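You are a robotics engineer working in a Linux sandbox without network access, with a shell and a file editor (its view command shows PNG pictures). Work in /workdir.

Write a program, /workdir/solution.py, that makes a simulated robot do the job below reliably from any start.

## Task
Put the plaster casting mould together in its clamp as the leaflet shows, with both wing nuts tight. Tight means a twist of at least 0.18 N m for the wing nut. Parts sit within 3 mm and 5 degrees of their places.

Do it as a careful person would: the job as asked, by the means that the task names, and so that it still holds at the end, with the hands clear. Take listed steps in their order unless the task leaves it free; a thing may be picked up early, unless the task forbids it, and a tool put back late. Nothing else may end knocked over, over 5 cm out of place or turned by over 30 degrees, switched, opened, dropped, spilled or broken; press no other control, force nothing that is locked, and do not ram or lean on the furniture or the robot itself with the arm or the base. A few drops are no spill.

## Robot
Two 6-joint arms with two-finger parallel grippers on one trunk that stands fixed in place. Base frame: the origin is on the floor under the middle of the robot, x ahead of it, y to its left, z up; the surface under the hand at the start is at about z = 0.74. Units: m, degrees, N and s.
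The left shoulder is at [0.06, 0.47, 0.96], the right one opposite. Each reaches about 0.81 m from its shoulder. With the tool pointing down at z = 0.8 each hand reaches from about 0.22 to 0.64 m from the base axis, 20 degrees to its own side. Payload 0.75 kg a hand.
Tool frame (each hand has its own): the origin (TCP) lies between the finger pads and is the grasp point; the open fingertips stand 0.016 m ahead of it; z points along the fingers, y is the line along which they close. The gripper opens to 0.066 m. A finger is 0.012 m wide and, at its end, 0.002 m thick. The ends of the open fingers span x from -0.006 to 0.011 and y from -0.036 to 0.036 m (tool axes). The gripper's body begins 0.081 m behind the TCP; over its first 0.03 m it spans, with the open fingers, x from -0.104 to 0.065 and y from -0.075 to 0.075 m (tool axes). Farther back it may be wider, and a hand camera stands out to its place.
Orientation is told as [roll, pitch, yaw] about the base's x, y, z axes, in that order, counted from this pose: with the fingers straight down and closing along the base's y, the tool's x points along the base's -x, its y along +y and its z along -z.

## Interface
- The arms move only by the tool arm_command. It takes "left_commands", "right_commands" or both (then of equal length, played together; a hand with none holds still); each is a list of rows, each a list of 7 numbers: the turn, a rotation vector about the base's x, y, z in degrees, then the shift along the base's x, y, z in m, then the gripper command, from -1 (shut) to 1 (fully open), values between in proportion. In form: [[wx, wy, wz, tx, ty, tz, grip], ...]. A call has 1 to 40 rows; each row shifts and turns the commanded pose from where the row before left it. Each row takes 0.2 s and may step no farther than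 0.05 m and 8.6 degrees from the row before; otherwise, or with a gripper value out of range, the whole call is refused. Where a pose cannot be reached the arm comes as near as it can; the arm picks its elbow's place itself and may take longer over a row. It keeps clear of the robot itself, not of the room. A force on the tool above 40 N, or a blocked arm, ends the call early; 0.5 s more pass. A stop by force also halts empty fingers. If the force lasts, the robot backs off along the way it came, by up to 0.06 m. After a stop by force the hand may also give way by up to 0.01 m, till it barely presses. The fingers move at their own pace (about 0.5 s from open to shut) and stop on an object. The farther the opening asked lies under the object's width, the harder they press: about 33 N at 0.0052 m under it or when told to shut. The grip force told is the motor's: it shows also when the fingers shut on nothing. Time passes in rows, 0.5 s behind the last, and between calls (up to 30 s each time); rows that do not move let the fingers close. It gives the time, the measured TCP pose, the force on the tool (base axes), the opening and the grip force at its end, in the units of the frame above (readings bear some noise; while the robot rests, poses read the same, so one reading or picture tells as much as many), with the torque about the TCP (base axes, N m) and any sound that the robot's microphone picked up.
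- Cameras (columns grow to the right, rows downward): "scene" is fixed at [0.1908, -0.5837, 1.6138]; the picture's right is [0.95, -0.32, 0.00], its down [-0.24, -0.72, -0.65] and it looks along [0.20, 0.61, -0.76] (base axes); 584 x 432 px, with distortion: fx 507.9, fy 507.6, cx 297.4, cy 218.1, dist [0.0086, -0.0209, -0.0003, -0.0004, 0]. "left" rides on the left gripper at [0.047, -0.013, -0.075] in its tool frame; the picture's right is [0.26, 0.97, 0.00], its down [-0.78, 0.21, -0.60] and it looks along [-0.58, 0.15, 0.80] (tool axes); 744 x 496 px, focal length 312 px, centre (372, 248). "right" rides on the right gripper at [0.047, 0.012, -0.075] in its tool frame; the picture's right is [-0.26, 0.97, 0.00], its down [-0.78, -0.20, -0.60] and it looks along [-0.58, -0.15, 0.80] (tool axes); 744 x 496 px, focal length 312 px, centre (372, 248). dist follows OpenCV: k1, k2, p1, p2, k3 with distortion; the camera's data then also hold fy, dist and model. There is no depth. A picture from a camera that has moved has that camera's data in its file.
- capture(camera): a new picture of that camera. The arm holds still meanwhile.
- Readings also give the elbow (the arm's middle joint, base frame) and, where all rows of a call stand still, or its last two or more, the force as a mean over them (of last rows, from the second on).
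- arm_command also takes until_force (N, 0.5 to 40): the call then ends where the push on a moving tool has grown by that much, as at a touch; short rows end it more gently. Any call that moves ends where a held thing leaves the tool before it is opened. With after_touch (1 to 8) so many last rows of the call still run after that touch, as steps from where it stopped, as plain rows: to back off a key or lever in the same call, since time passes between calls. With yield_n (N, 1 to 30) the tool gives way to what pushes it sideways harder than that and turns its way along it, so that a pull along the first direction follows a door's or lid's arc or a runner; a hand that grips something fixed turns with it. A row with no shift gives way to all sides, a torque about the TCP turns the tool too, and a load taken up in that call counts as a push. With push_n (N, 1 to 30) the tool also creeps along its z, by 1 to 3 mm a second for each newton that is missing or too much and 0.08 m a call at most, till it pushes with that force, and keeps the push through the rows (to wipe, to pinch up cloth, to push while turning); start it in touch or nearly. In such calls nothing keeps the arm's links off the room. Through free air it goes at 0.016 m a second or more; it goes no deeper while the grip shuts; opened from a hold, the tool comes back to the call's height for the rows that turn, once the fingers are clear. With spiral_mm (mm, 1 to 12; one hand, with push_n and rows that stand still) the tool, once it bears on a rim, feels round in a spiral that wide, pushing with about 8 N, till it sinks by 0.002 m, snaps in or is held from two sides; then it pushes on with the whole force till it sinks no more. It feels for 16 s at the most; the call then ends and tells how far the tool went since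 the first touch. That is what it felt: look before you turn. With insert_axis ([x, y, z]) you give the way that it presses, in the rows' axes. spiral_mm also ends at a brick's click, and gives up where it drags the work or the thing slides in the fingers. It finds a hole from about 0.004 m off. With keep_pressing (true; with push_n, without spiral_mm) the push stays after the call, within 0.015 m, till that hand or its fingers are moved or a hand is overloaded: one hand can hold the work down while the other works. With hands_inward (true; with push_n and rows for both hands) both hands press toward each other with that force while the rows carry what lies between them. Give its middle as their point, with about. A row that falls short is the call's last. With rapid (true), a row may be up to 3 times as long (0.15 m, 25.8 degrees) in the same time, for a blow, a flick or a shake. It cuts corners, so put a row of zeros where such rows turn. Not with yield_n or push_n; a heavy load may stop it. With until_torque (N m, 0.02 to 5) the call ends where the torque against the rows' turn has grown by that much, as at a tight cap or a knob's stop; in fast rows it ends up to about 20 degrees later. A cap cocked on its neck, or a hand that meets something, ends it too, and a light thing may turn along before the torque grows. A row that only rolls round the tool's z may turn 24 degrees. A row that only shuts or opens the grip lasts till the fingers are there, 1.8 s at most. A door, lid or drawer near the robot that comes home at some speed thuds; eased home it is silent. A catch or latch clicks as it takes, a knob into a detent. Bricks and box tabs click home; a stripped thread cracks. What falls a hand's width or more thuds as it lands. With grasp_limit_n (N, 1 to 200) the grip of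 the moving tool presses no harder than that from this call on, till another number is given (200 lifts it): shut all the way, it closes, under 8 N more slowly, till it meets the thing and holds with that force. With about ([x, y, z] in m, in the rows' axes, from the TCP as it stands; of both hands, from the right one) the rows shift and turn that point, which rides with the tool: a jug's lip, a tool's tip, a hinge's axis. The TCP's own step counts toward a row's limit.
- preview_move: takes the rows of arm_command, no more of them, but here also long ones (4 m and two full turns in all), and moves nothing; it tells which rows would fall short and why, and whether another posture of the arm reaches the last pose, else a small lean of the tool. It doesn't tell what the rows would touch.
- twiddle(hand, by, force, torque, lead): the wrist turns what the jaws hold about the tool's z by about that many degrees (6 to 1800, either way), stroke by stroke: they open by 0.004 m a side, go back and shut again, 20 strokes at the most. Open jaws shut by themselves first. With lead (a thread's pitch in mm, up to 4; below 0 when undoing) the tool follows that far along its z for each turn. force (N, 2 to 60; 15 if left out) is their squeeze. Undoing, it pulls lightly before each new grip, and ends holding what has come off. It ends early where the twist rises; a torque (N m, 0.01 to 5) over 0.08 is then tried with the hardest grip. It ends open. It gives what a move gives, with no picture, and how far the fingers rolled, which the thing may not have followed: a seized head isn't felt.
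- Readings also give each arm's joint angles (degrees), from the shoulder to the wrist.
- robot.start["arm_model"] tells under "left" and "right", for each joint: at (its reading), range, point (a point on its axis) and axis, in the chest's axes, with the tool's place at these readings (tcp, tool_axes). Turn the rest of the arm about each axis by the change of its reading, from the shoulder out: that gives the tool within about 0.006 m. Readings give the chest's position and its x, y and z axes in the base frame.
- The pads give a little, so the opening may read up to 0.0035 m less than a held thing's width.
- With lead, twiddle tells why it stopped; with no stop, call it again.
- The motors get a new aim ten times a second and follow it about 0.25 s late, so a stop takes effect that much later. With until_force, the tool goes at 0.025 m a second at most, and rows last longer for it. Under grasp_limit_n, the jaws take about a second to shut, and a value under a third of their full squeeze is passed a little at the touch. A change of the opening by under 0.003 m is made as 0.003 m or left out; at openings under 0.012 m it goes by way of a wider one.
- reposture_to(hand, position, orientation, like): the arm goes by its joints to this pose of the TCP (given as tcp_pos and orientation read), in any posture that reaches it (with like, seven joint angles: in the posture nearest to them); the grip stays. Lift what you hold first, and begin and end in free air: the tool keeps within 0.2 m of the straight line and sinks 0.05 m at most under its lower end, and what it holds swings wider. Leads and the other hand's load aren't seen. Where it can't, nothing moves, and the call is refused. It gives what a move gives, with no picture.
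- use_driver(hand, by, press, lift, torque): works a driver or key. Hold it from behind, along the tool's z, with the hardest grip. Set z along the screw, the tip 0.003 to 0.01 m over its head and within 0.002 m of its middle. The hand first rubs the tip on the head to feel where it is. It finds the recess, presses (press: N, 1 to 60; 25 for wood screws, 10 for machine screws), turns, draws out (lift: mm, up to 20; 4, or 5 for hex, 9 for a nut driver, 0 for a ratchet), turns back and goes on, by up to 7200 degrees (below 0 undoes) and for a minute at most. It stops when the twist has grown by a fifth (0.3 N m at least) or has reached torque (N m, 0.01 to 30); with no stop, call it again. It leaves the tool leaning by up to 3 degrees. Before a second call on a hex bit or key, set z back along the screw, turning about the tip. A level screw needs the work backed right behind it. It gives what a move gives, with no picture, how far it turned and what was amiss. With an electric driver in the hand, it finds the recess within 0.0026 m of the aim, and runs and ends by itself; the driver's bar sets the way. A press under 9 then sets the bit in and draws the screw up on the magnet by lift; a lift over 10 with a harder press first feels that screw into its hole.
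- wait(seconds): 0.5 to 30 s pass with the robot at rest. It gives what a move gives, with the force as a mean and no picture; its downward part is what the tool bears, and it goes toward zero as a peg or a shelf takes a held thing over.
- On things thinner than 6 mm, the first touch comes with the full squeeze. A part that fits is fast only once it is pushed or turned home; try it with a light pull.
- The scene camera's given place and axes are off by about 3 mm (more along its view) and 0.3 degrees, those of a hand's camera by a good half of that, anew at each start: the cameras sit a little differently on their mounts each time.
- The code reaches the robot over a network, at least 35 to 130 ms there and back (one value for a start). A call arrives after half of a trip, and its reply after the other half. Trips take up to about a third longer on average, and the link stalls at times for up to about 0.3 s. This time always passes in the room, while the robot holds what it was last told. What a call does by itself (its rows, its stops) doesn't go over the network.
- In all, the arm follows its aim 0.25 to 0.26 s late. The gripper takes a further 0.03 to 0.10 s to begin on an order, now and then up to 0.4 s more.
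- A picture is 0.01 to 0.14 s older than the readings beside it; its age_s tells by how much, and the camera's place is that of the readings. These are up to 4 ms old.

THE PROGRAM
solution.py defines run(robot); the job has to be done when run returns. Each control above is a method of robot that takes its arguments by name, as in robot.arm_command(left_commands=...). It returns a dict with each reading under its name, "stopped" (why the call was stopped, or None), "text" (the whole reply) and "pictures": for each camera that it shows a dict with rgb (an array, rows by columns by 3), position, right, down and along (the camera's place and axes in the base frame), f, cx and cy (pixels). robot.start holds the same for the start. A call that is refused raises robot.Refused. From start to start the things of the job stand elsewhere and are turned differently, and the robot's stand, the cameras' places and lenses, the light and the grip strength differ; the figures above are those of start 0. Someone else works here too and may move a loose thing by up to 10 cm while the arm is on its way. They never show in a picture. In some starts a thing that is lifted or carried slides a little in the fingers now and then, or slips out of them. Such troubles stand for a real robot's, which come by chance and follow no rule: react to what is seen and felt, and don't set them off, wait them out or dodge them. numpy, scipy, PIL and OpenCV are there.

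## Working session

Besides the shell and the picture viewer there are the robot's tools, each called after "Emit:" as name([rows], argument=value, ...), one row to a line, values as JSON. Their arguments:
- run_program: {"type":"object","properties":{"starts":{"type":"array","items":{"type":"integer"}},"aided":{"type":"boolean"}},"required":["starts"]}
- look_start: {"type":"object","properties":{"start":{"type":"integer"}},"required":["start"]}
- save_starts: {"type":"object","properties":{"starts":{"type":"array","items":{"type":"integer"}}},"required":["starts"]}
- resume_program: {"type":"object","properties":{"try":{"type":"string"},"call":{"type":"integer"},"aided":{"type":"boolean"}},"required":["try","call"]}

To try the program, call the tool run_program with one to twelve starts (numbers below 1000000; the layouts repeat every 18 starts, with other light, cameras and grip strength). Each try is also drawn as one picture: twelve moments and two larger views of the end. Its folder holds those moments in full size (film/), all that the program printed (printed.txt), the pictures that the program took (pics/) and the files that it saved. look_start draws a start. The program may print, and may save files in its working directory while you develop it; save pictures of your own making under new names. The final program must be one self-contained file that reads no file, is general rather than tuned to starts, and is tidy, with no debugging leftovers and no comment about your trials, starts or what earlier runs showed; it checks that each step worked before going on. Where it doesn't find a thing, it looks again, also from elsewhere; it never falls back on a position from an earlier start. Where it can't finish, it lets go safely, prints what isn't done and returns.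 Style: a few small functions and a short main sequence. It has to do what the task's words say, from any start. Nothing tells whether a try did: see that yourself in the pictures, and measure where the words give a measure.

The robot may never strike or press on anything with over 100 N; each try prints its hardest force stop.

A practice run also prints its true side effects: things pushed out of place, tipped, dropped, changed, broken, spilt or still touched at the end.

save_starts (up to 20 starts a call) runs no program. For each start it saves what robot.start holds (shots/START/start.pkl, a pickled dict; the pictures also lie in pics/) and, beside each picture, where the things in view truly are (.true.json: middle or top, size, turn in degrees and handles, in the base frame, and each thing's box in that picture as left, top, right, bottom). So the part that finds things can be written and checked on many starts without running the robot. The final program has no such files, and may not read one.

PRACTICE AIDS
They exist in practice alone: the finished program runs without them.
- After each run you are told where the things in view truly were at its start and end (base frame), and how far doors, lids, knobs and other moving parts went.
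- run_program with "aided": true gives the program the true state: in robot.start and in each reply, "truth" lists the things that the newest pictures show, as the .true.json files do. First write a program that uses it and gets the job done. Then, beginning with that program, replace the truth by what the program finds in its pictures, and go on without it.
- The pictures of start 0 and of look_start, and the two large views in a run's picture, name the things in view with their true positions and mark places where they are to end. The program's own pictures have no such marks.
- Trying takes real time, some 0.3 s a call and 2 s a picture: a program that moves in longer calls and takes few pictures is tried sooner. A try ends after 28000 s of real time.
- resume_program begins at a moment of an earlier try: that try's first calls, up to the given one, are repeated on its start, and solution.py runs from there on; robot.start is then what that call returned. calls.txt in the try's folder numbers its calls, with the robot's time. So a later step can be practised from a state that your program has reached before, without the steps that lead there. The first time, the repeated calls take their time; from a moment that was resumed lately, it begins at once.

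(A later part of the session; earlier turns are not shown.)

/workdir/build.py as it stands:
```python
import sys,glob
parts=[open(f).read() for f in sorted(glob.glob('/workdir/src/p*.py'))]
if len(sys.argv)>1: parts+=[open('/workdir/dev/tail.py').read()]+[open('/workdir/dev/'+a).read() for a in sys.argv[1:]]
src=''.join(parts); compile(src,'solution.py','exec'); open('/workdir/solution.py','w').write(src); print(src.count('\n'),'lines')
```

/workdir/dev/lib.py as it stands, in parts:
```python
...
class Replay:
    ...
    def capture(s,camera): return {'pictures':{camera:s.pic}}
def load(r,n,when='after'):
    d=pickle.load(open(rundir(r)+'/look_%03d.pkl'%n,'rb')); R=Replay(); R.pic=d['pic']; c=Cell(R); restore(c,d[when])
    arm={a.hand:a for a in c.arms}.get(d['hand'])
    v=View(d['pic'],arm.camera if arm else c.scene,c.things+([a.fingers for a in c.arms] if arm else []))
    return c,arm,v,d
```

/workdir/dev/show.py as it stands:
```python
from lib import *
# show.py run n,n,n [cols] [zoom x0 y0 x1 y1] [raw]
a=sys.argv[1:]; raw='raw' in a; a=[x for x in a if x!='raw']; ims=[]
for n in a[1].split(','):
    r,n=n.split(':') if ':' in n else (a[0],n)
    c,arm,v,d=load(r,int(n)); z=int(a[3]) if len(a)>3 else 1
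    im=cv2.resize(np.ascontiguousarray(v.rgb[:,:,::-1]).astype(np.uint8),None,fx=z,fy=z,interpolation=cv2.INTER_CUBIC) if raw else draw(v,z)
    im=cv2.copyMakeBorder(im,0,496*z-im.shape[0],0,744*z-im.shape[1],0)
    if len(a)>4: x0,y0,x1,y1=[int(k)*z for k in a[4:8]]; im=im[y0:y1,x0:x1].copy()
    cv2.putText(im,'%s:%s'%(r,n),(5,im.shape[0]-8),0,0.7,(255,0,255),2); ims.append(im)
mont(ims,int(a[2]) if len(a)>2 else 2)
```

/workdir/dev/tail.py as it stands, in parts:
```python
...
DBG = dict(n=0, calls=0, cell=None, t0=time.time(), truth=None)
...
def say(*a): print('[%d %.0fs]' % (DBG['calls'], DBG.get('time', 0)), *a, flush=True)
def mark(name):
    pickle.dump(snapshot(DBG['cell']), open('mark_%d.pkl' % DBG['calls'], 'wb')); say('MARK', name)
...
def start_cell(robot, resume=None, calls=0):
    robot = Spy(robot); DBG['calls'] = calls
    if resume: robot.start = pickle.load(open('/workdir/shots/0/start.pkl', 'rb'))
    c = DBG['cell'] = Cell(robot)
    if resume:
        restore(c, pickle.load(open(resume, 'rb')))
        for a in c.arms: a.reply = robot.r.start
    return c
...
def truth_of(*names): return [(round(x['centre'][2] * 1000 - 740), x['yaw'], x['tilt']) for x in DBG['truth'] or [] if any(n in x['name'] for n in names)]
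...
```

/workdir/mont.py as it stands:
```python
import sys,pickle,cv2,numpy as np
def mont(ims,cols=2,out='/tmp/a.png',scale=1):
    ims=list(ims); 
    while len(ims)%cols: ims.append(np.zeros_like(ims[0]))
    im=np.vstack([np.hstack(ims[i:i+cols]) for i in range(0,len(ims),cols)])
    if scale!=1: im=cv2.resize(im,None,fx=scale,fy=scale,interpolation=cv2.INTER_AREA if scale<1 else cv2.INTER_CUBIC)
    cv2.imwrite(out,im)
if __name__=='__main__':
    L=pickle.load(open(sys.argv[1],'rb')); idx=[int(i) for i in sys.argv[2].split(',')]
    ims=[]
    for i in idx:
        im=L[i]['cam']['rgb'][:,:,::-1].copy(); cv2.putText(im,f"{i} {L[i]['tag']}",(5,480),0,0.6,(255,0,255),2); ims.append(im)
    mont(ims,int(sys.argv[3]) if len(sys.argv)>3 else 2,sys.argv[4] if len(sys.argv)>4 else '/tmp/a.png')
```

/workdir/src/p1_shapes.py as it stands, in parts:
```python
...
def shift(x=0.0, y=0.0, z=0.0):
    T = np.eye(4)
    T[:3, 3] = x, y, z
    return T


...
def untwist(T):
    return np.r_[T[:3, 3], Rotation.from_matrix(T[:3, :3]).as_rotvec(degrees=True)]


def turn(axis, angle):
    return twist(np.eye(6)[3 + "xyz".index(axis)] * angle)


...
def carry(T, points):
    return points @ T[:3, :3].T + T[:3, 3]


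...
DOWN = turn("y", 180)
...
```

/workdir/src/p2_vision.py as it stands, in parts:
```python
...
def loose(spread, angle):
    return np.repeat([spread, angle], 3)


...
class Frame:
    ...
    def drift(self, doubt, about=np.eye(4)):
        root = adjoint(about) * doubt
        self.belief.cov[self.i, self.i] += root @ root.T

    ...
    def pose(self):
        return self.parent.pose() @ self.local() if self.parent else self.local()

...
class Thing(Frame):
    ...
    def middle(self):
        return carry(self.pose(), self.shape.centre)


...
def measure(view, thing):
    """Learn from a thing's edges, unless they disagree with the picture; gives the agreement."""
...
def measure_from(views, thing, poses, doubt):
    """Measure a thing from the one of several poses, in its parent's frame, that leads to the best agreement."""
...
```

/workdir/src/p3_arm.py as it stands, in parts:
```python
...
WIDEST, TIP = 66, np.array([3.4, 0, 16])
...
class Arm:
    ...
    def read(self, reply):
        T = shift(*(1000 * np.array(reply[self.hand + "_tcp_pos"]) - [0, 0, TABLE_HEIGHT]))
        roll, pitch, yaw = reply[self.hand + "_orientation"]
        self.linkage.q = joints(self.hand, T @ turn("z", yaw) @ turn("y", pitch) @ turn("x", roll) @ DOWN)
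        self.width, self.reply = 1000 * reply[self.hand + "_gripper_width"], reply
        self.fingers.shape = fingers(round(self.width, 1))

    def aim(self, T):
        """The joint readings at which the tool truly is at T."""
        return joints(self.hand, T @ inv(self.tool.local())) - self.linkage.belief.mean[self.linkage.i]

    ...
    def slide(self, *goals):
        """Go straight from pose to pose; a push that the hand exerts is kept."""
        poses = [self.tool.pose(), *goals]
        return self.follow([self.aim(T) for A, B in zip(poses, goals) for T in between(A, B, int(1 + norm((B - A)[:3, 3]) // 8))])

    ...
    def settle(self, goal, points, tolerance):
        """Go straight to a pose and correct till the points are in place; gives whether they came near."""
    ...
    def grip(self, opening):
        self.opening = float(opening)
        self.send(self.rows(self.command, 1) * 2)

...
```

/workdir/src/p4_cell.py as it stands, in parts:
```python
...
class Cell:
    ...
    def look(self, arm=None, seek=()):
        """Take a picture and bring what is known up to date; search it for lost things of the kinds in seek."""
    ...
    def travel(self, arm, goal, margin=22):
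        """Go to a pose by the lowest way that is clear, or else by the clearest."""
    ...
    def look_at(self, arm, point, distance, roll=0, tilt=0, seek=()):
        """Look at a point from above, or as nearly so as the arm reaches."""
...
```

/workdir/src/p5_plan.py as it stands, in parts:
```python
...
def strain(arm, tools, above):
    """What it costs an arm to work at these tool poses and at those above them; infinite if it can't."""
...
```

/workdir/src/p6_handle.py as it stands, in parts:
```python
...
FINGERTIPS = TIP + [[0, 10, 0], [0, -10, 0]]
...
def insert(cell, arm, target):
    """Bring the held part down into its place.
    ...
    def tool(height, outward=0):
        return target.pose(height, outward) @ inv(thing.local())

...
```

```bash
cd /workdir/dev; python ev.py 25; python ev.py 24 | cut -c1-900; grep -n -B12 -A25 "left the tool" ../runs/025_start22/printed.txt | head -80 | cut -c1-220
```

```text
== 025_start19 survey 22 | 34#12 foot l t35/w42 (1) | 63#23 side l t30/l-5/w15 (0) | 94#34 side r t5/w15 * () | 116#40 side l t-25/w15 (2,2) | 147#53 side r t0/w15 * () | 170#59 side l t50/w15 (6,-0) | 201#72 side r t-20/w15 * () | 223#78 side l t-20/l5/w15 (5,0) | 254#91 collar l t30/w24 (5,0) 
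  !! Trying again, since the bar is not where it was.
  
  !! Trying again, since the bar is not where it was.
  | 298#107 bar l t-45/w50 (29,15,-0) | 335#122 nut l t-20/w38 (1) | 363#133 nut r t-35/w38 (1) | 385 l-nut l t13 g7.78: 7.0 6.5 6.1 5.5 5.0 4.4 3.7 3.4 2.9 2.3 1.4 | 462 r-nut r t31 g7.84: 7.4 7.3 6.7 6.4 5.7 5.5 4.8 4.4 4.0 3.4 3.1 2.7 2.5 2.2 2.1 2.1 1.4 | 605 r-nut r t28 g1.72: 1.3 0.8 0.7 0.2 0.3 | 745 l-nut l t13 g0.49: -0.3 -0.5 | 790 r-nut r t28 g0.14: 0.1 | 809 l-nut l t13 g-0.41: -0.4 
  !! The mould is together and both wing nuts are tight.
  real 1995 cpu 315
== 025_start21 survey 18 
  !! Trying again, since the foot is not where it was.
  | 33#11 foot l t-55/w42 
  !! Trying again, since the foot does not go into its place.
  * () | 162#65 foot r t-35/w42 (11,5,21,14,1) | 210#84 side r t30/l5/w15 (5,1) | 245#97 side r t40/w15 (-0) | 276#108 side r t-15/w15 (1) | 303#119 side r t-30/w15 * () | 323#125 side r t-15/w15 (3,0) | 353#138 collar l t40/w24 (2,0) | 383#151 bar l t-40/s16/w50 * () | 406#157 bar r t30/w50 (20,-0) | 445#170 nut r t-40/w38 [464 STOP : it sank and bears again, or is held from two sides] [467 heard: thud] (8,8,-0) UNSEATED | 481#185 nut r t-40/w19 (7,4,4,15,11,8,1) 
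  !! Trying again, since the nut is not where it was.
  
  !! Trying again, since the nut is not where it was.
  
  !! Trying again, since the nut is not where it was.
  
  !! Trying again, since the nut is not where it was.
  
  !! Trying again, since the nut is not where it was.
  
  !! Trying again, since the nut is not where it was.
  
  !! Trying again, since the nut is not where it was.
  
  !! Trying again, since the nut is not where it was.
  
  !! Trying again, since the nut is not where it was.
  
  !! Trying again, since the nut is not where it was.
  
  !! Stopped: the right wing nut could not be put in place. Not done: right wing nut, tightening.
  real 2044 cpu 485
== 025_start22 survey 18 | 28#10 nut l t-40/l5/w4 * () | 47#16 foot l t5/w42 (2,-0) | 79#29 side l t-15/w15 (1) | 107#40 side l t10/w15 (-2) | 137#51 side r t5/w15 * 
  !! Trying again, since the arm was stopped on its way.
  * | 151#54 side r t-20/w15 * () | 171#60 side l t5/w15 (6,0) 
  !! Stopped: the side was not found. Not done: front side, collar, bar, left wing nut, right wing nut, tightening.
  real 753 cpu 143
== 025_start24 survey 18 | 28#10 foot l t-15/w42 (5,3,3,27,18,14,4,14,16,0) | 105#39 side r t-35/w15 (0) | 136#50 side r t45/w15 (-9) | 164#61 side r t10/w15 (5,0) | 199#74 side r t50/s-10/l10/w15 * () | 221#80 side r t-15/w15 (3,1) | 252#93 collar l t-15/w24 (9,2) | 286#106 bar l t-30/l15/w10 * () | 306#112 bar l t-25/w50 (22,8,-0) | 340#127 nut l t-10/w38 (4,0) | 373#140 nut r t-10/w38 (6,0) | 397 l-nut l t4 g7.87: 7.5 7.0 6.4 5.7 5.1 4.5 4.1 3.6 3.1 2.4 1.1 | 484 r-nut r t4 g7.86: 7.3 6.7 6.0 5.2 4.4 3.7 3.2 2.6 2.0 1.1 | 555 r-nut r t4 g1.41: 0.4 -0.3 -0.2 | 629 l-nut l t4 g1.26: 0.0 | 659 r-nut r t4 g-0.21: -0.2 | 675 l-nut l t4 g0.37: 0.1 
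  !! The mould is together and both wing nuts are tight.
  real 1797 cpu 321
== 025_start25 survey 41 | 55#21 foot l t-20/w42 (7,0) | 93#34 side r t-5/w15 * () | 114#40 side l t30/l-5/w15 (-0) | 147#51 side r t5/w15 * () | 168#57 side l t-20/w15 (-10) | 196#68 side l t-40/w15 (6,0) | 227#81 side r t5/w15 * () | 249#87 side l t-20/w15 (6,1) | 281#100 collar l t-20/w24 (9,0) | 317#113 bar l t40/s-16/w50 * () | 338#119 bar l t40/w50 (27,15,0) | 378#134 nut l t-15/w19 (8,0) 
  !! Stopped: the nut was not found. Not done: right wing nut, tightening.
  real 1294 cpu 258
== 025_start30 survey 25 | 35#13 foot r t-35/w42 (8,1) | 69#26 side r t30/l5/w15 (0) | 98#37 side r t35/w15 (7,6,1,19,1) | 146#56 side r t10/w15 (1) [172 STOP : force on tool passed its limit at 40 N ] 
  !! Trying again, since the fingers did not get to the side.
  | 186#69 side r t-15/l-15/w15 * () | 206#75 side r t-10/w15 (6,1) | 240#88 collar l t35/w24 (4,0) | 273#101 bar l t-10/w50 * () | 299#107 bar r t-25/w50 (23,14,-0) | 333#122 nut l t-25/w19 (7,0) | 365#135 nut r t-5/w38 (6,0) | 391 l-nut l t16 g7.84: 7.5 6.8 7.2 6.5 5.9 5.3 4.7 4.4 3.7 3.3 2.6 1.8 0.8 | 496 r-nut r t4 g7.38: 7.0 6.4 5.8 5.0 4.4 3.6 3.1 2.6 2.0 1.0 | 567 r-nut r t4 g1.61: 0.6 -0.1 -0.1 | 647 l-nut l t16 g0.31: 0.1 -0.1 -0.2 | 721 r-nut r t4 g-0.28: -0.3 | 735 l-nut l t16 g-0.29: -0.2 
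  !! The mould is together and both wing nuts are tight.
  real 1881 cpu 317
== 025_start32 survey 18 | 27#10 foot l t5/w42 (8,0) | 61#23 side r t5/w15 * () | 82#29 side l t-5/w15 (0) | 108#40 side r t5/w15 * () | 131#46 side l t5/w15 (0) | 156#57 side r t-15/w15 * () | 178#63 side l t0/w15 (6,0) | 208#76 side l t50/s40/w15 * () | 231#82 side l t5/w15 (3,1) | 262#95 collar l t5/w24 (2,0) | 298#109 bar l t-10/w50 (27,14,0) | 336#124 nut l t5/w38 (4,-0) | 366#137 nut l t-10/w38 (7,-0) | 391 l-nut l t4 g7.57: 7.0 6.2 5.6 5.0 4.3 3.7 3.1 2.6 2.0 1.4 | 469 r-nut l t4 g7.92: 7.2 6.5 5.5 4.9 4.6 3.9 3.6 2.9 2.4 1.8 1.0 | 557 r-nut l t4 g1.07: -0.2 -0.8 | 618 l-nut l t4 g1.38: 0.7 -0.1 | 674 r-nut l t4 g-0.44: -1.1 -0.3 | 723 l-nut l t4 g0.08: 0.0 
  !! The mould is together and both wing nuts are tight.
  real 1717 cpu 281
== 025_start34 survey 18 | 27#10 foot l t5/w42 (7,0) | 59#23 side l t0/w15 (0) | 85#34 side l t-40/w15 (1) | 113#45 side r t5/w15 * () | 136#51 side l t0/w15 (6,0) | 165#64 side r t-55/w15 * () | 190#70 side l t5/w15 (3,0) | 222#83 collar l t5/w24 (7,0) | 252#96 bar l t5/w50 (27,17,-0) | 286#111 nut l t25/w19 (7,-0) | 320#124 nut r t-35/w19 [339 STOP : it sank and bears again, or is held from two sides] (9,11,1) UNSEATED 
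  !! Stopped: the nut was not found. Not done: right wing nut, tightening.
  real 1262 cpu 251
== 024_start19 
== 024_start21 survey 18 | 29#10 foot l t-50/w42
== 024_start22 survey 18 | 27#10 nut l t-45/s12/w4 * [36 left hand out of reach, approached as far as the arm can: row 2 (] () | 51#18 foot l t5/w42
== 024_start24 survey 18 | 27#10 foot l t-15/w42
== 024_start25 
== 024_start26 survey 18 | 27#10 foot r t-15/w42 (1)
== 024_start28 survey 22 [24 STOP : force on tool passed its limit at 40 N ] 
  !! Trying again, since the arm was stopped on its way.
  | 33#12 side l t-45/w15 * () | 51#18 nut l t-20/l-10/w38 * () | 69#24 foot l t0/w42 (4,4,10,14,4,3,3,6,16,3,0) | 140#55 side l t-15/w15 (0) | 168#66 side l t0/w15 (2,1) | 198#79 side r t-10/w15 * () | 220#85 side l t-15/w15 (12,11,10,14,9,2,1) | 264#108 side r t10/w15 * () | 285#114 side l t-5/w15 (6,2,1) | 316#129 collar l t5/w24 (4,0) 
  !! Trying again, since the bar is not where it was.
  | 356#146 bar l t-5/w50 (28,23,0) | 391#161 nut l t5/w38 (5,-0) | 419#174 nut r t-25/w38 [437 STOP : it sank and bears again, or is held from two sides] (10,7,-0) | 447 l-nut l t4 g8.14: 7.5 6.8 6.1 5.4 4.8 4.3 3.8 3.3 2.7 2.2 1.5 | 525 r-nut l t13 g8.22: 7.4 6.8 6.0 6.0 5.5 4.9 4.4 3.9 3.4 2.9 2.2 1.5 | 619 r-nut l t13 g1.54: 0.4 -0.3 -0.3 | 698 l-nut l t4 g1.32: 0.7 | 724 r-nut l t13 g0.24: 0.1 | 741 l-nut l t4 g0.72: 0.4 
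  !! The mould is together and both wing nuts are tight.
  real 4499 cpu 459
== 024_start29 survey 18 | 28#10 side l t55/s20/l-10/w15 * () | 47#16 foot l t-15/w42 (4,-1) | 81#29 side r t30/w15 (6,0) | 111#42 side l t-10/w15 (2,0) | 140#55 side r t-15/w15 (3,0) | 169#68 side r t-15/w15 (3,1) | 199#81 collar l t-15/w24 (1) | 226#92 bar l t-25/w50 [244 STOP : it sank and bears again, or is held from two sides] (27,26,-0) | 262#107 nut r t-40/w38 [279 STOP : it sank and bears again, or is held from two sides] (9,7,-0) | 298#122 nut r t-10/w38 (2,-0) | 319 l-nut l t4 g8.05: 7.6 7.1 6.5 5.8 5.1 4.4 4.0 3.5 3.0 2.4 1.7 1.2 | 407 r-nut r t4 g7.61: 7.2 6.5 5.7 5.0 4.4 3.9 3.5 2.9 2.1 1.1 | 481 r-nut r t4 g1.21: 0.5 -0.0 -0.3 | 552 l-nut l t4 g1.35: 0.4 -0.0 | 594 r-nut r t4 g-0.36: -0.2 | 605 l-nut l t4 g0.28: -0.1 
  !! The mould is together and both wing nuts are tight.
  real 4175 cpu 401
== 024_start30 survey 25 | 34#13 foot r t-35/w42
== 024_start32 survey 18 | 27#10 foot l t5/w42
== 024_start33 survey 18 | 28#10 side l t45/s10/l-5/w15 * () | 48#16 foot l t-15/w42 (4,1,0) | 84#31 side r t5/w15 * () | 105#37 side l t-35/l5/w15 (0) | 132#48 side l t-15/w15 (0) | 159#59 side r t40/w15 * () | 180#65 side l t-35/w15 (6,1,1) | 212#80 side r t5/w15 * () | 230#86 side l t-15/w15 (5,2,2) | 267#101 collar l t-15/w24 (2,1) | 298#114 bar l t-30/w50 [315 STOP : it sank and bears again, or is held from two sides] (26,26,-1) | 332#129 nut l t-40/w38 (3,1) | 361#142 nut r t-25/w38 (6,1,0) | 386 l-nut l t4 g7.80: 7.0 6.5 6.0 5.5 5.1 4.6 4.1 3.6 3.0 2.7 1.8 0.4 | 468 r-nut r t19 g7.76: 7.1 6.3 5.5 4.7 4.1 3.4 2.8 2.2 1.5 | 536 r-nut r t19 g1.95: 1.2 0.2 -0.4 -0.8 | 654 l-nut l t4 g1.25: 0.5 | 672 r-nut r t19 g-0.13: -0.2 | 685 l-nut l t4 g0.91: 0.5 
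  !! The mould is together and both wing nuts are tight.
  real 4336 cpu 413
== 024_start34 
98-[125 265s] look 48 right cl82 le79 fo94 co84 si100 si93 nu? jump [ 0.3 -1.1 -0.3 -0.   0.1 -0. ] 0.7s
99-[125 265s] PLACED side off [-0.3 -0.7  0.   0.  -0.   0. ] score 0.93 
100-[125 265s] MARK placed
101-[125 265s] PLAN side at [387.9 -89.4  35. ] right t5 s0 l0 w15 cost 3.4 SPOT margin 5 2.1s
102-[129 279s] look 49 right cl91 le79 fo86 si98 si100 nu90 jump [ 0.  -3.2  1.9 -0.2 -0.4 -0.1] 0.9s
103-[131 282s]   settle 2 calls miss [-0.7  1.6  2.4] max 1.9 q [ 49.  43.  69.  -3.  75. -13.]
104-[132 282s] look 50 right cl89 le79 fo76 si93 si100 nu89 jump [ 0.7 -2.4 -0.5 -0.1  0.   0.1] 0.7s
105-[134 285s]   settle 2 calls miss [-0.1 -0.6 -1.8] max 0.9 q [ 49.  44.  70.  -3.  72. -13.]
106-[137 288s] look 51 right cl86 le79 si93 si90 nu92 jump [-0.1 -0.8 -0.8 -0.  -0.   0. ] 0.5s
107-[137 288s]   held w 15.9 sc 0.9015872478485107 [ -2.3  35.9  71.3  -8.3  -1.2 179.6] err [ 1.4  1.3 -0. ]
108-[137 288s] PICK side right t5 s0 l0 w15 w 15.9 in hand [-0.8 -0.2  1.6  0.7 -0.3 -0.1] score 0.90
109-[137 288s] PLACE side spot [390.1 -23.9   0.    0.    0.  150. ] cost 3.1
110:[138 294s] STOPPED stopped in row 23 (right hand): the held thing left the tool; the commanded pose is now the measured one
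111-Trying again, since the arm was stopped on its way.
112-[138 294s] PLACE side spot [390.1 -23.9   0.    0.    0.  150. ] cost 3.1
113-[141 299s] PLAN side at [ 572.6 -101.1   35. ] right t-20 s0 l0 w15 cost 3.9 SPOT margin 5 1.0s
114-[144 305s] look 52 right le79 si100 si? jump [-0.5 -0.8 -0.4  0.2 -0.1 -0. ] 0.3s
115-[146 308s]   settle 2 calls miss [-0.6  0.6 -0.3] max 0.9 q [ 32.  52.  53.   8.  58. -27.]
116-[147 308s] look 53 right le79 si98 si? jump [ 0.4 -0.3 -0.8 -0.1  0.1  0. ] 0.3s
117-[148 309s]   settle 1 calls miss [-1.   0.  -2.4] max 1.3 q [ 33.  55.  50.   8.  58. -27.]
118-[151 312s] look 54 right cl83 le79 fo92 si86 si? jump [-1.1 -0.2 -1.  -0.   0.   0. ] 0.5s
119-[151 312s]   held w 15.6 sc 0.8620890378952026 [  25.4   36.8   69.4  -32.3    0.2 -176.7] off [195.6 -53.5  16.2] rot [-0.1  1.4 85.5] err [2.2 2.1 0.2]
120-[151 312s] PICK side right t-20 s0 l0 w15 w 15.6 in hand [ 2.6 -0.1  1.9  0.2  0.7  0.3] score 0.86
121-[151 312s] PLACE side spot [ 293.9  115.1    0.    -0.    -0.  -120. ] cost 3.2
122-[154 319s] look 55 right cl99 le79 fo98 si90 si? si96 nu96 jump [ 1.3  0.9 -0.7 -0.3  0.2  0.1] 0.6s
123-[154 319s]   held w 15.4 sc 0.9021856784820557 [  25.4   36.7   69.5  -32.2    0.4 -176.7] off [ 0.4  1.7 17.8] rot [ 0.4 -0.4  0.3] err [ 1.1  2.5 -0.2]
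124-[155 321s]   settle 1 calls miss [0.6 1.5 3.5] max 2.2 q [65. 51. 57. -4. 53.  6.]
125-[156 321s] look 56 right cl94 le79 fo86 si93 si? si96 nu94 jump [ 0.2 -0.2 -0.9  0.  -0.1  0.1] 0.5s
126-[156 321s]   held w 15.4 sc 0.9250771999359131 [  25.5   36.7   69.5  -32.2    0.4 -176.8] off [-1.4 -2.   5.8] rot [-0.4  0.3  0. ] err [ 0.8  2.3 -0.2]
127-[157 322s]   settle 1 calls miss [-0.6  0.9  0.3] max 1.1 q [65. 51. 57. -4. 53.  6.]
128-[161 327s] look 57 right cl100 le79 fo92 si100 si? si97 nu95 jump [ 0.  -0.2 -0.5  0.  -0.   0.1] 0.8s
129-[161 327s] PLACED side off [-3.9  0.1  0.   0.  -0.  -0.3] score 1.00 
130-[161 327s] MARK placed
131-[161 327s] PLAN side at [321.9 103.2  35. ] left t5 s0 l0 w15 cost 0.7 seat margin 5 0.1s
132-[165 340s] look 58 left cl98 le79 fo98 co92 si100 si? nu97 jump [ 0.3  0.9  1.5 -0.1  0.2 -0.4] 0.6s
133-[166 342s]   settle 1 calls miss [-1.8  0.6 -1.4] max 2.0 q [ 52.  29.  94.   4.  55. 108.]
134-[167 342s] look 59 left cl100 le79 fo96 si100 si? jump [-0.2 -0.1  0.4 -0.1  0.1  0.1] 0.6s
135-[168 344s]   settle 1 calls miss [-0.8  0.  -1.3] max 0.9 q [ 53.  31.  95.   4.  52. 108.]
```

```bash
cd /workdir; grep -l "left the tool" runs/*/printed.txt | while read f; do echo $f $(awk '/SPANNER/{exit} /left the tool/{c++} END{print c+0}' $f); done; ls runs; ls runs/025_start22 | head -30; sed -n 130,142p runs/025_start22/calls.txt | cut -c1-300
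```

```text
runs/022_start0/printed.txt 0
runs/024_start28/printed.txt 0
runs/024_start29/printed.txt 0
runs/025_start19/printed.txt 0
runs/025_start22/printed.txt 1
runs/025_start30/printed.txt 0
runs/025_start32/printed.txt 0
002_start1
003_start0
004_start0
005_start0
006_start0
007_start0
009_start0
010_start18
011_start0
012_start0
013_start0
014_start0
015_start0
016_start0
017_start0
018_start0
019_start0
020_start0
021_start0
022_start0
023_start1
023_start4
023_start9
024_start19
024_start21
024_start22
024_start24
024_start25
024_start26
024_start28
024_start29
024_start30
024_start32
024_start33
024_start34
025_start19
025_start21
025_start22
025_start24
025_start25
025_start30
025_start32
025_start34
calls.txt
look_001.pkl
look_002.pkl
look_003.pkl
look_004.pkl
look_005.pkl
look_006.pkl
look_007.pkl
look_008.pkl
look_009.pkl
look_010.pkl
look_011.pkl
look_012.pkl
look_013.pkl
look_014.pkl
look_015.pkl
look_016.pkl
look_017.pkl
look_018.pkl
look_019.pkl
look_020.pkl
look_021.pkl
look_022.pkl
look_023.pkl
look_024.pkl
look_025.pkl
look_026.pkl
look_027.pkl
look_028.pkl
look_029.pkl
130 281.4 s arm_command
131 282.4 s arm_command
132 282.6 s capture
133 284.4 s arm_command
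134 285.2 s arm_command
135 286.5 s arm_command
136 287.9 s arm_command
137 288.0 s capture
138 294.0 s arm_command
139 295.8 s reposture_to
140 297.4 s arm_command
141 299.4 s arm_command
142 304.6 s arm_command
```

```bash
cd /workdir; cat > dev/e11.py <<'EOF'
def run(robot):
    c=start_cell(robot,'/workdir/runs/025_start22/mark_125.pkl',138)
    for a in c.arms:
        a.read(robot.start); a.command=a.linkage.q; a.in_step=False
    print(robot.start['text'])
    a=c.arms[1]
    c.look(a); c.look()
    for t in c.things:
        if t.kind=='side' and not t.seat and norm(t.middle()[:2]-[388,-89])<20: t.anchor=None; t.lost=True
    a.opening=WIDEST
    for roll,tilt in ((0,0),(70,15),(-70,15)):
        c.look_at(a,np.array([356,-145,0]),220,roll,tilt)
    print(DBG['truth'])
    mark('end')
EOF
python build.py e11.py
```

```text
1568 lines
```

Emit:
resume_program(try="025_start22", call=138, aided=true)

```text
start 22: the program ran to its end; ended at 317 s after 9 calls; force stops 0; side effects: none; picture: runs/026_start22/film.png
truly, at the start (base frame, m): mould foot middle [0.351, 0.371, 0.754], turned -149.0 degrees; mould side middle [0.571, -0.103, 0.775], turned 55.0 degrees; mould side middle [0.397, 0.222, 0.775], turned -6.0 degrees; mould side middle [0.486, 0.025, 0.775], turned 168.0 degrees; mould side middle [0.385, -0.091, 0.775], turned 62.0 degrees; pouring collar middle [0.39, 0.63, 0.751], turned -61.0 degrees; clamp bar middle [0.683, 0.358, 0.746], turned 83.0 degrees; wing nut middle [0.692, 0.111, 0.75], turned 162.0 degrees; wing nut middle [0.405, 0.107, 0.75], turned 135.0 degrees
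truly, at the end (base frame, m): mould foot middle [0.535, 0.249, 0.772], turned -180.0 degrees; mould side middle [0.571, -0.103, 0.775], turned 55.0 degrees; mould side middle [0.535, 0.279, 0.807], turned 180.0 degrees; mould side middle [0.565, 0.249, 0.807], turned 90.0 degrees; mould side middle [0.356, -0.145, 0.755], turned 1.0 degrees; pouring collar middle [0.39, 0.63, 0.751], turned -61.0 degrees; clamp bar middle [0.683, 0.358, 0.746], turned 83.0 degrees; wing nut middle [0.319, 0.002, 0.75], turned -148.0 degrees; wing nut middle [0.405, 0.107, 0.75], turned 135.0 degrees
2]
left_torque: [-0.04, -0.07, 0.0]
left_gripper_width: 0.027
left_grasp_force: 0.1
left_joint angles: [64.6, -22.0, 0.0, 105.8, -0.2, 94.7, 0.2]
left_elbow: [0.036, 0.522, 1.2599]
right_tcp_pos: [0.3827, -0.0697, 0.8727]
right_orientation: [-0.9, 3.1, -4.3]
right_contact_force: [0.1, 0.0, -0.1]
right_torque: [0.03, -0.07, -0.06]
right_gripper_width: 0.0
right_grasp_force: 20.3
right_joint angles: [50.3, 38.9, 0.0, 67.3, 2.1, 76.4, 53.9]
right_elbow: [0.2099, -0.2889, 1.156]
right joints allow a turn about the tool's z of: [120.0, -220.0]
chest position: [-0.0001, 0.0001, 0.9602]
chest axes: [[1.0, 0.0, 0.0], [0.0, 1.0, 0.0], [0.0, 0.0, 1.0]]
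stopped in row 23 (right hand): the held thing left the tool; the commanded pose is now the measured one
[139 0s] look 1 right cl71 le79 si?0 nu? nu93 jump [-0.8 -1.2  1.8 -0.4 -0.4 -0.2] 2.0s
[140 0s] look 2 scene cl83 le79 fo72 co70 ba91 si99 si?0 si89 si92 nu?0 nu?33  4.2s
[143 304s] look 3 right cl93 le79 fo66 ba96 si94 si?0 si94 nu? nu? jump [ 0.2 -0.4  0.2 -0.   0.1  0.1] 3.3s
[145 310s] look 4 right le79 co93 si98 si?0 nu97 nu82 jump [ 0.4 -0.6 -1.2 -0.1 -0.  -0.1] 2.1s
[147 317s] look 5 right le79 si100 si?0 jump [ 0.2 -0.5  0.2  0.1 -0.3  0. ] 5.5s
[{'name': 'mould foot', 'centre': [0.535, 0.249, 0.772], 'size': [0.112, 0.112, 0.029], 'yaw': -180.0, 'tilt': 0, 'foot_top_z': [0.758, 0.787]}, {'name': 'mould side', 'centre': [0.571, -0.103, 0.775], 'size': [0.09, 0.029, 0.07], 'yaw': 55.0, 'tilt': 0, 'foot_top_z': [0.74, 0.81]}, {'name': 'mould side', 'centre': [0.535, 0.279, 0.807], 'size': [0.09, 0.029, 0.07], 'yaw': 180.0, 'tilt': 0, 'foot_top_z': [0.772, 0.842]}, {'name': 'mould side', 'centre': [0.565, 0.249, 0.807], 'size': [0.09, 0.029, 0.07], 'yaw': 90.0, 'tilt': 0, 'foot_top_z': [0.772, 0.842]}, {'name': 'mould side', 'centre': [0.356, -0.145, 0.755], 'size': [0.09, 0.029, 0.07], 'yaw': 1.0, 'tilt': 90, 'foot_top_z': [0.74, 0.769]}, {'name': 'pouring collar', 'centre': [0.39, 0.63, 0.751], 'size': [0.112, 0.112, 0.022], 'yaw': -61.0, 'tilt': 0, 'foot_top_z': [0.74, 0.762]}, {'name': 'clamp bar', 'centre': [0.683, 0.358, 0.746], 'size': [0.206, 0.05, 0.012], 'yaw': 83.0, 'tilt': 0, 'foot_top_z': [0.74, 0.752]}, {'name': 'wing nut', 'centre': [0.319, 0.002, 0.75], 'size': [0.04, 0.019, 0.021], 'yaw': -148.0, 'tilt': 0, 'foot_top_z': [0.74, 0.761]}, {'name': 'wing nut', 'centre': [0.405, 0.107, 0.75], 'size': [0.04, 0.019, 0.021], 'yaw': 135.0, 'tilt': 0, 'foot_top_z':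 [0.74, 0.761]}]
[147 317s] MARK end
```

```bash
cd /workdir/dev; python show.py 26 1,2,3,4,5 2 raw
```

```text
(no output)
```

View /tmp/a.png

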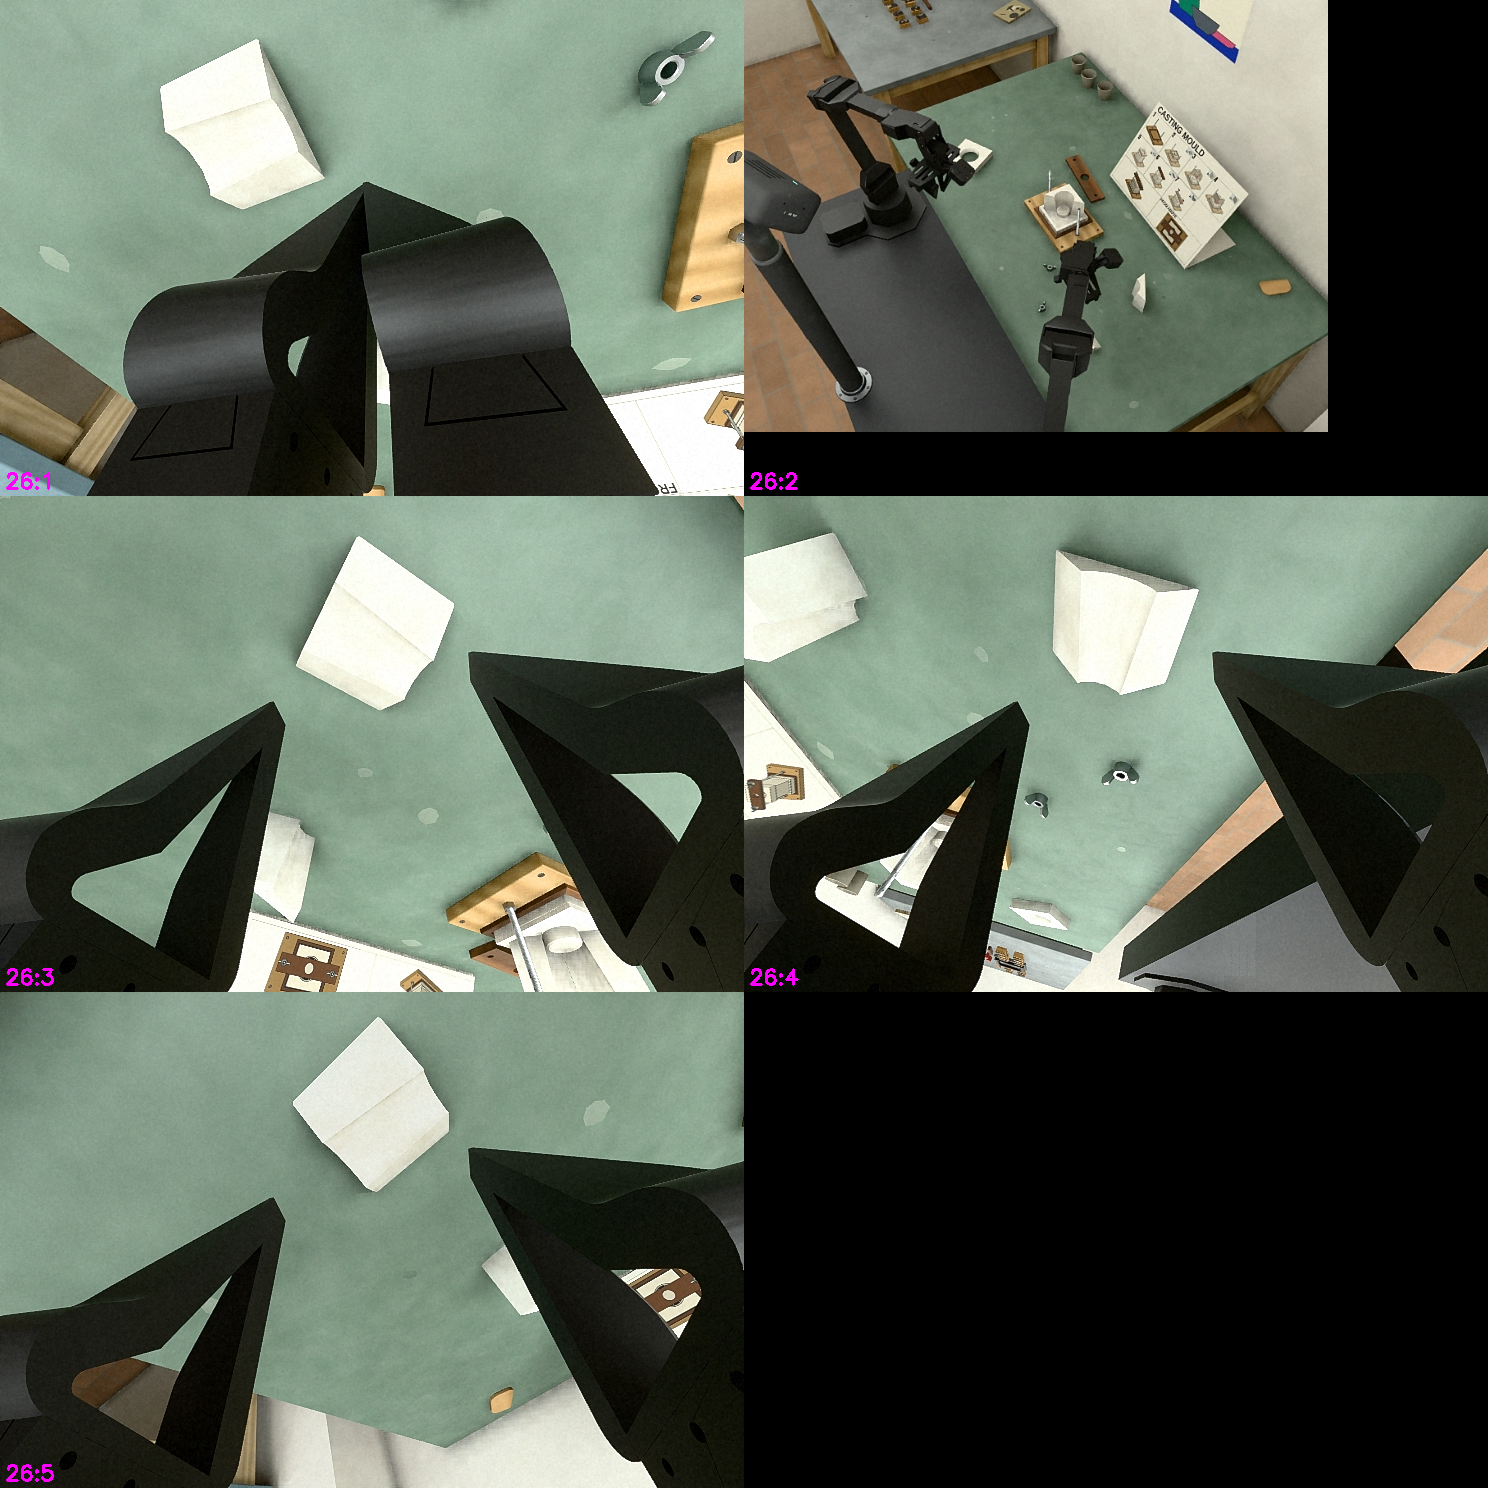

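```bash
cd /workdir; cat > dev/e12.py <<'EOF'
def run(robot):
    c=start_cell(robot,'/workdir/runs/026_start22/mark_147.pkl',147)
    for a in c.arms:
        a.read(robot.start); a.command=a.linkage.q; a.in_step=False
    a=c.arms[1]
    th=[t for t in c.things if t.kind=='side' and t.lost][0]
    view=c.capture(a)
    rest=shift(z=44.8)@turn('x',-90)@shift(z=-35)
    measure_from([view],th,[shift(356,-145)@turn('z',y)@rest for y in (1,91,181,271)],loose(2,2))
    say('fit',th.score,untwist(th.pose()@inv(rest))); th.lost=False
    P=th.pose()
    opts=[]
    for flip in (0,180):
      for tilt in (0,30,45,-30,-45):
        G=shift(0,29,32)@turn('x',90)@turn('z',90+flip)@turn('y',tilt)@DOWN@shift(*-TIP)
        T=P@G; cost=strain(a,T,shift(z=20)@T); up=G[2,2]
        say(flip,tilt,T[:3,2],'local z of tool z %.2f'%up,cost,a.aim(T).round())
        if tilt==0: opts.append((float(cost),G))
    G=min(opts,key=lambda o:o[0])[1]
    a.opening=66
    c.travel(a,P@G@shift(z=-45))
    for back in (22,0):
        v=c.capture(a); measure(v,a.fingers); th.drift(loose(1,1)); say('score',measure(v,th))
        a.settle(th.pose()@G@shift(z=-back),FINGERTIPS,1.5)
    c.look(a)
    a.grip(0); say('w',a.width,a.reply['right_grasp_force'])
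    c.look(a)
    a.slide(shift(z=30)@a.tool.pose()); say('w',a.width,a.reply['right_grasp_force'])
    c.look(a); say(truth_of('side'))
    mark('end')
EOF
python build.py e12.py
```

```text
1584 lines
```

Emit:
resume_program(try="026_start22", call=147, aided=true)

```text
start 22: the program ran to its end; ended at 331 s after 14 calls; force stops 0; side effects: none; picture: runs/027_start22/film.png
truly, at the start (base frame, m): mould foot middle [0.351, 0.371, 0.754], turned -149.0 degrees; mould side middle [0.571, -0.103, 0.775], turned 55.0 degrees; mould side middle [0.397, 0.222, 0.775], turned -6.0 degrees; mould side middle [0.486, 0.025, 0.775], turned 168.0 degrees; mould side middle [0.385, -0.091, 0.775], turned 62.0 degrees; pouring collar middle [0.39, 0.63, 0.751], turned -61.0 degrees; clamp bar middle [0.683, 0.358, 0.746], turned 83.0 degrees; wing nut middle [0.692, 0.111, 0.75], turned 162.0 degrees; wing nut middle [0.405, 0.107, 0.75], turned 135.0 degrees
truly, at the end (base frame, m): mould foot middle [0.535, 0.249, 0.772], turned -180.0 degrees; mould side middle [0.571, -0.103, 0.775], turned 55.0 degrees; mould side middle [0.535, 0.279, 0.807], turned 180.0 degrees; mould side middle [0.565, 0.249, 0.807], turned 90.0 degrees; mould side middle [0.364, -0.143, 0.755], turned 0.0 degrees; pouring collar middle [0.39, 0.63, 0.751], turned -61.0 degrees; clamp bar middle [0.683, 0.358, 0.746], turned 83.0 degrees; wing nut middle [0.319, 0.002, 0.75], turned -148.0 degrees; wing nut middle [0.405, 0.107, 0.75], turned 135.0 degrees
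[148 0s] fit 1.0 [ 356.9 -143.6    0.6   -0.2   -0.2 -178.8]
[148 0s] 0 0 [-0. -0. -1.] local z of tool z 0.00 1.3829071536513218 [ 48.  35.  97.  -2.  49. 137.]
[148 0s] 0 30 [-0.   0.5 -0.9] local z of tool z -0.50 0.944145661834142 [ 36.  30. 115.  56.  30.  74.]
[148 0s] 0 45 [-0.   0.7 -0.7] local z of tool z -0.71 1.2167978335422218 [ 30.  34. 120.  88.  39.  39.]
[148 0s] 0 -30 [ 0.  -0.5 -0.9] local z of tool z 0.50 1.8881453680290086 [ 56.  51.  71. -19.  85. 150.]
[148 0s] 0 -45 [ 0.  -0.7 -0.7] local z of tool z 0.71 1.8980856435554114 [ 58.  63.  54. -25. 104. 150.]
[148 0s] 180 0 [-0. -0. -1.] local z of tool z -0.00 0.17269296530543687 [ 48.  35.  96.  -2.  50. -43.]
[148 0s] 180 30 [ 0.  -0.5 -0.9] local z of tool z 0.50 0.09894610641061621 [ 56.  52.  69. -18.  86. -29.]
[148 0s] 180 45 [ 0.  -0.7 -0.7] local z of tool z 0.71 0.1140855790983483 [ 59.  65.  51. -25. 105. -30.]
[148 0s] 180 -30 [-0.   0.5 -0.9] local z of tool z -0.50 1.2165014037750168 [  37.   30.  115.   55.   30. -103.]
[148 0s] 180 -45 [-0.   0.7 -0.7] local z of tool z -0.71 2.523061027700853 [  31.   33.  120.   87.   39. -139.]
[151 323s] score 1.0
[152 324s]   settle 1 calls miss [-1.1 -0.1 -0. ] max 1.1 q [ 48.  33.  96.  -2.  53. -43.]
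[153 324s] score 1.0
[156 327s]   settle 3 calls miss [-1.3 -1.  -1.8] max 1.8 q [ 48.  35.  96.  -1.  50. -43.]
[157 327s] look 1 right le79 si100 nu98 nu85 jump [ 0.3 -1.5  0.1 -0.1 -0.1 -0.1] 0.6s
[158 329s] w 0.0 20.0
[159 329s] look 2 right le79 si100 nu89 jump [ 0.8 -1.7 -2.2  0.1  0.3 -0.4] 0.4s
[160 331s] w 0.0 20.4
[161 331s] look 3 right le79 si100 nu86 jump [ 0.2 -1.3 -0.8 -0.  -0.1  0.2] 0.4s
[161 331s] [(35, 55.0, 0), (67, 180.0, 0), (67, 90.0, 0), (15, 0.0, 90)]
[161 331s] MARK end
```

```bash
cd /workdir/dev; python show.py 27 1,2,3 2
```

```text
(no output)
```

View /tmp/a.png

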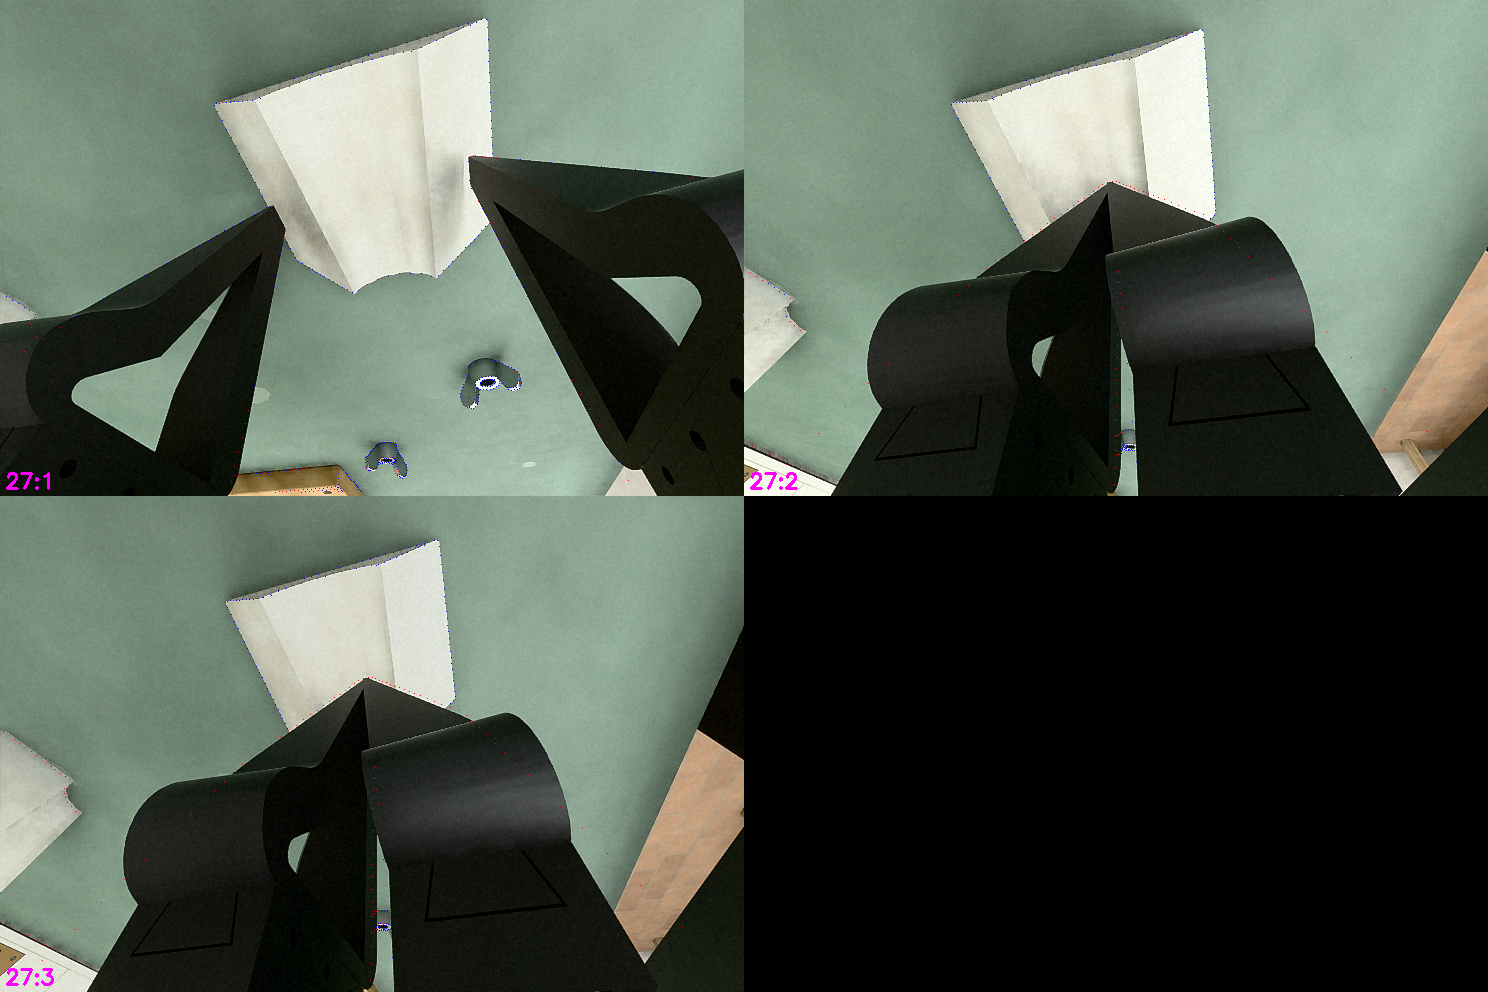

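```bash
cd /workdir; cat > dev/e13.py <<'EOF'
def run(robot):
    c=start_cell(robot,'/workdir/runs/027_start22/mark_161.pkl',161)
    for a in c.arms:
        a.read(robot.start); a.command=a.linkage.q; a.in_step=False
    a=c.arms[1]
    th=min([t for t in c.things if t.kind=='side'],key=lambda t:norm(t.middle()[:2]-[364,-143]))
    P=th.pose(); say(untwist(P))
    def tool(P,theta,depth,tilt=30):
        heel=shift(0,44.8,0)
        point=carry(P@heel@turn('x',theta)@inv(heel),np.array([0,44.8-15,70-depth]))
        R=P@turn('x',90)@turn('z',90)@turn('y',tilt)@DOWN
        R[:3,3]=point
        return R@shift(*-np.array([8.3,0,16.4]))
    say(tool(P,0,0)[:3,:3], a.aim(tool(P,0,0)), a.aim(tool(P,90,0)), tool(P,90,0)[:3,3])
    a.opening=42
    c.travel(a,shift(z=30)@tool(P,0,-12))
    c.look(a); P=th.pose()
    a.settle(tool(P,0,-4),FINGERTIPS,1.5)
    c.look(a); P=th.pose()
    a.slide(tool(P,0,2))
    say(truth_of('side'))
    for k in range(3):
        a.slide(*[tool(P,t,3+min(t,20)/5) for t in range(30*k+5,30*k+31,5)])
        c.capture(a); say(k,truth_of('side'),a.reply['right_contact_force'])
        c.look(a)
    a.slide(shift(z=40)@a.tool.pose()); c.look(a); say(truth_of('side'))
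    mark('end')
EOF
python - <<'EOF'
import sys; sys.path.insert(0,'/workdir/dev')
import os; os.chdir('/workdir/dev')
from lib import *
c,a,v,d=load(27,3)
th=min([t for t in c.things if t.kind=='side'],key=lambda t:norm(t.middle()[:2]-[364,-143]))
P=th.pose(); print(P)
def tool(P,theta,depth,tilt=30):
        heel=shift(0,44.8,0)
        point=carry(P@heel@turn('x',theta)@inv(heel),np.array([0,44.8-15,70-depth]))
        R=P@turn('x',90)@turn('z',90)@turn('y',tilt)@DOWN
        R[:3,3]=point
        return R@shift(*-np.array([8.3,0,16.4]))
for t in (0,45,90): print(tool(P,t,0), a.aim(tool(P,t,0)))
EOF
```

```text
[[  -1.    -0.     0.   363.2]
 [  -0.    -0.    -1.  -108.3]
 [   0.    -1.     0.    45.4]
 [   0.     0.     0.     1. ]]
[[  -0.     1.    -0.   364.7]
 [   0.9    0.     0.5 -193.7]
 [   0.5   -0.    -0.9   25.8]
 [   0.     0.     0.     1. ]] [ 29.7  28.9 119.6  58.8  31.4  66.3]
[[  -0.     1.    -0.   364.2]
 [   0.9    0.     0.5 -162.5]
 [   0.5   -0.    -0.9   70.8]
 [   0.     0.     0.     1. ]] [ 34.   23.7 115.7  47.9  34.6  83.2]
[[  -0.     1.    -0.   363.3]
 [   0.9    0.     0.5 -108.6]
 [   0.5   -0.    -0.9   80.6]
 [   0.     0.     0.     1. ]] [ 40.4  26.5 107.7  42.3  35.   95.5]
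```

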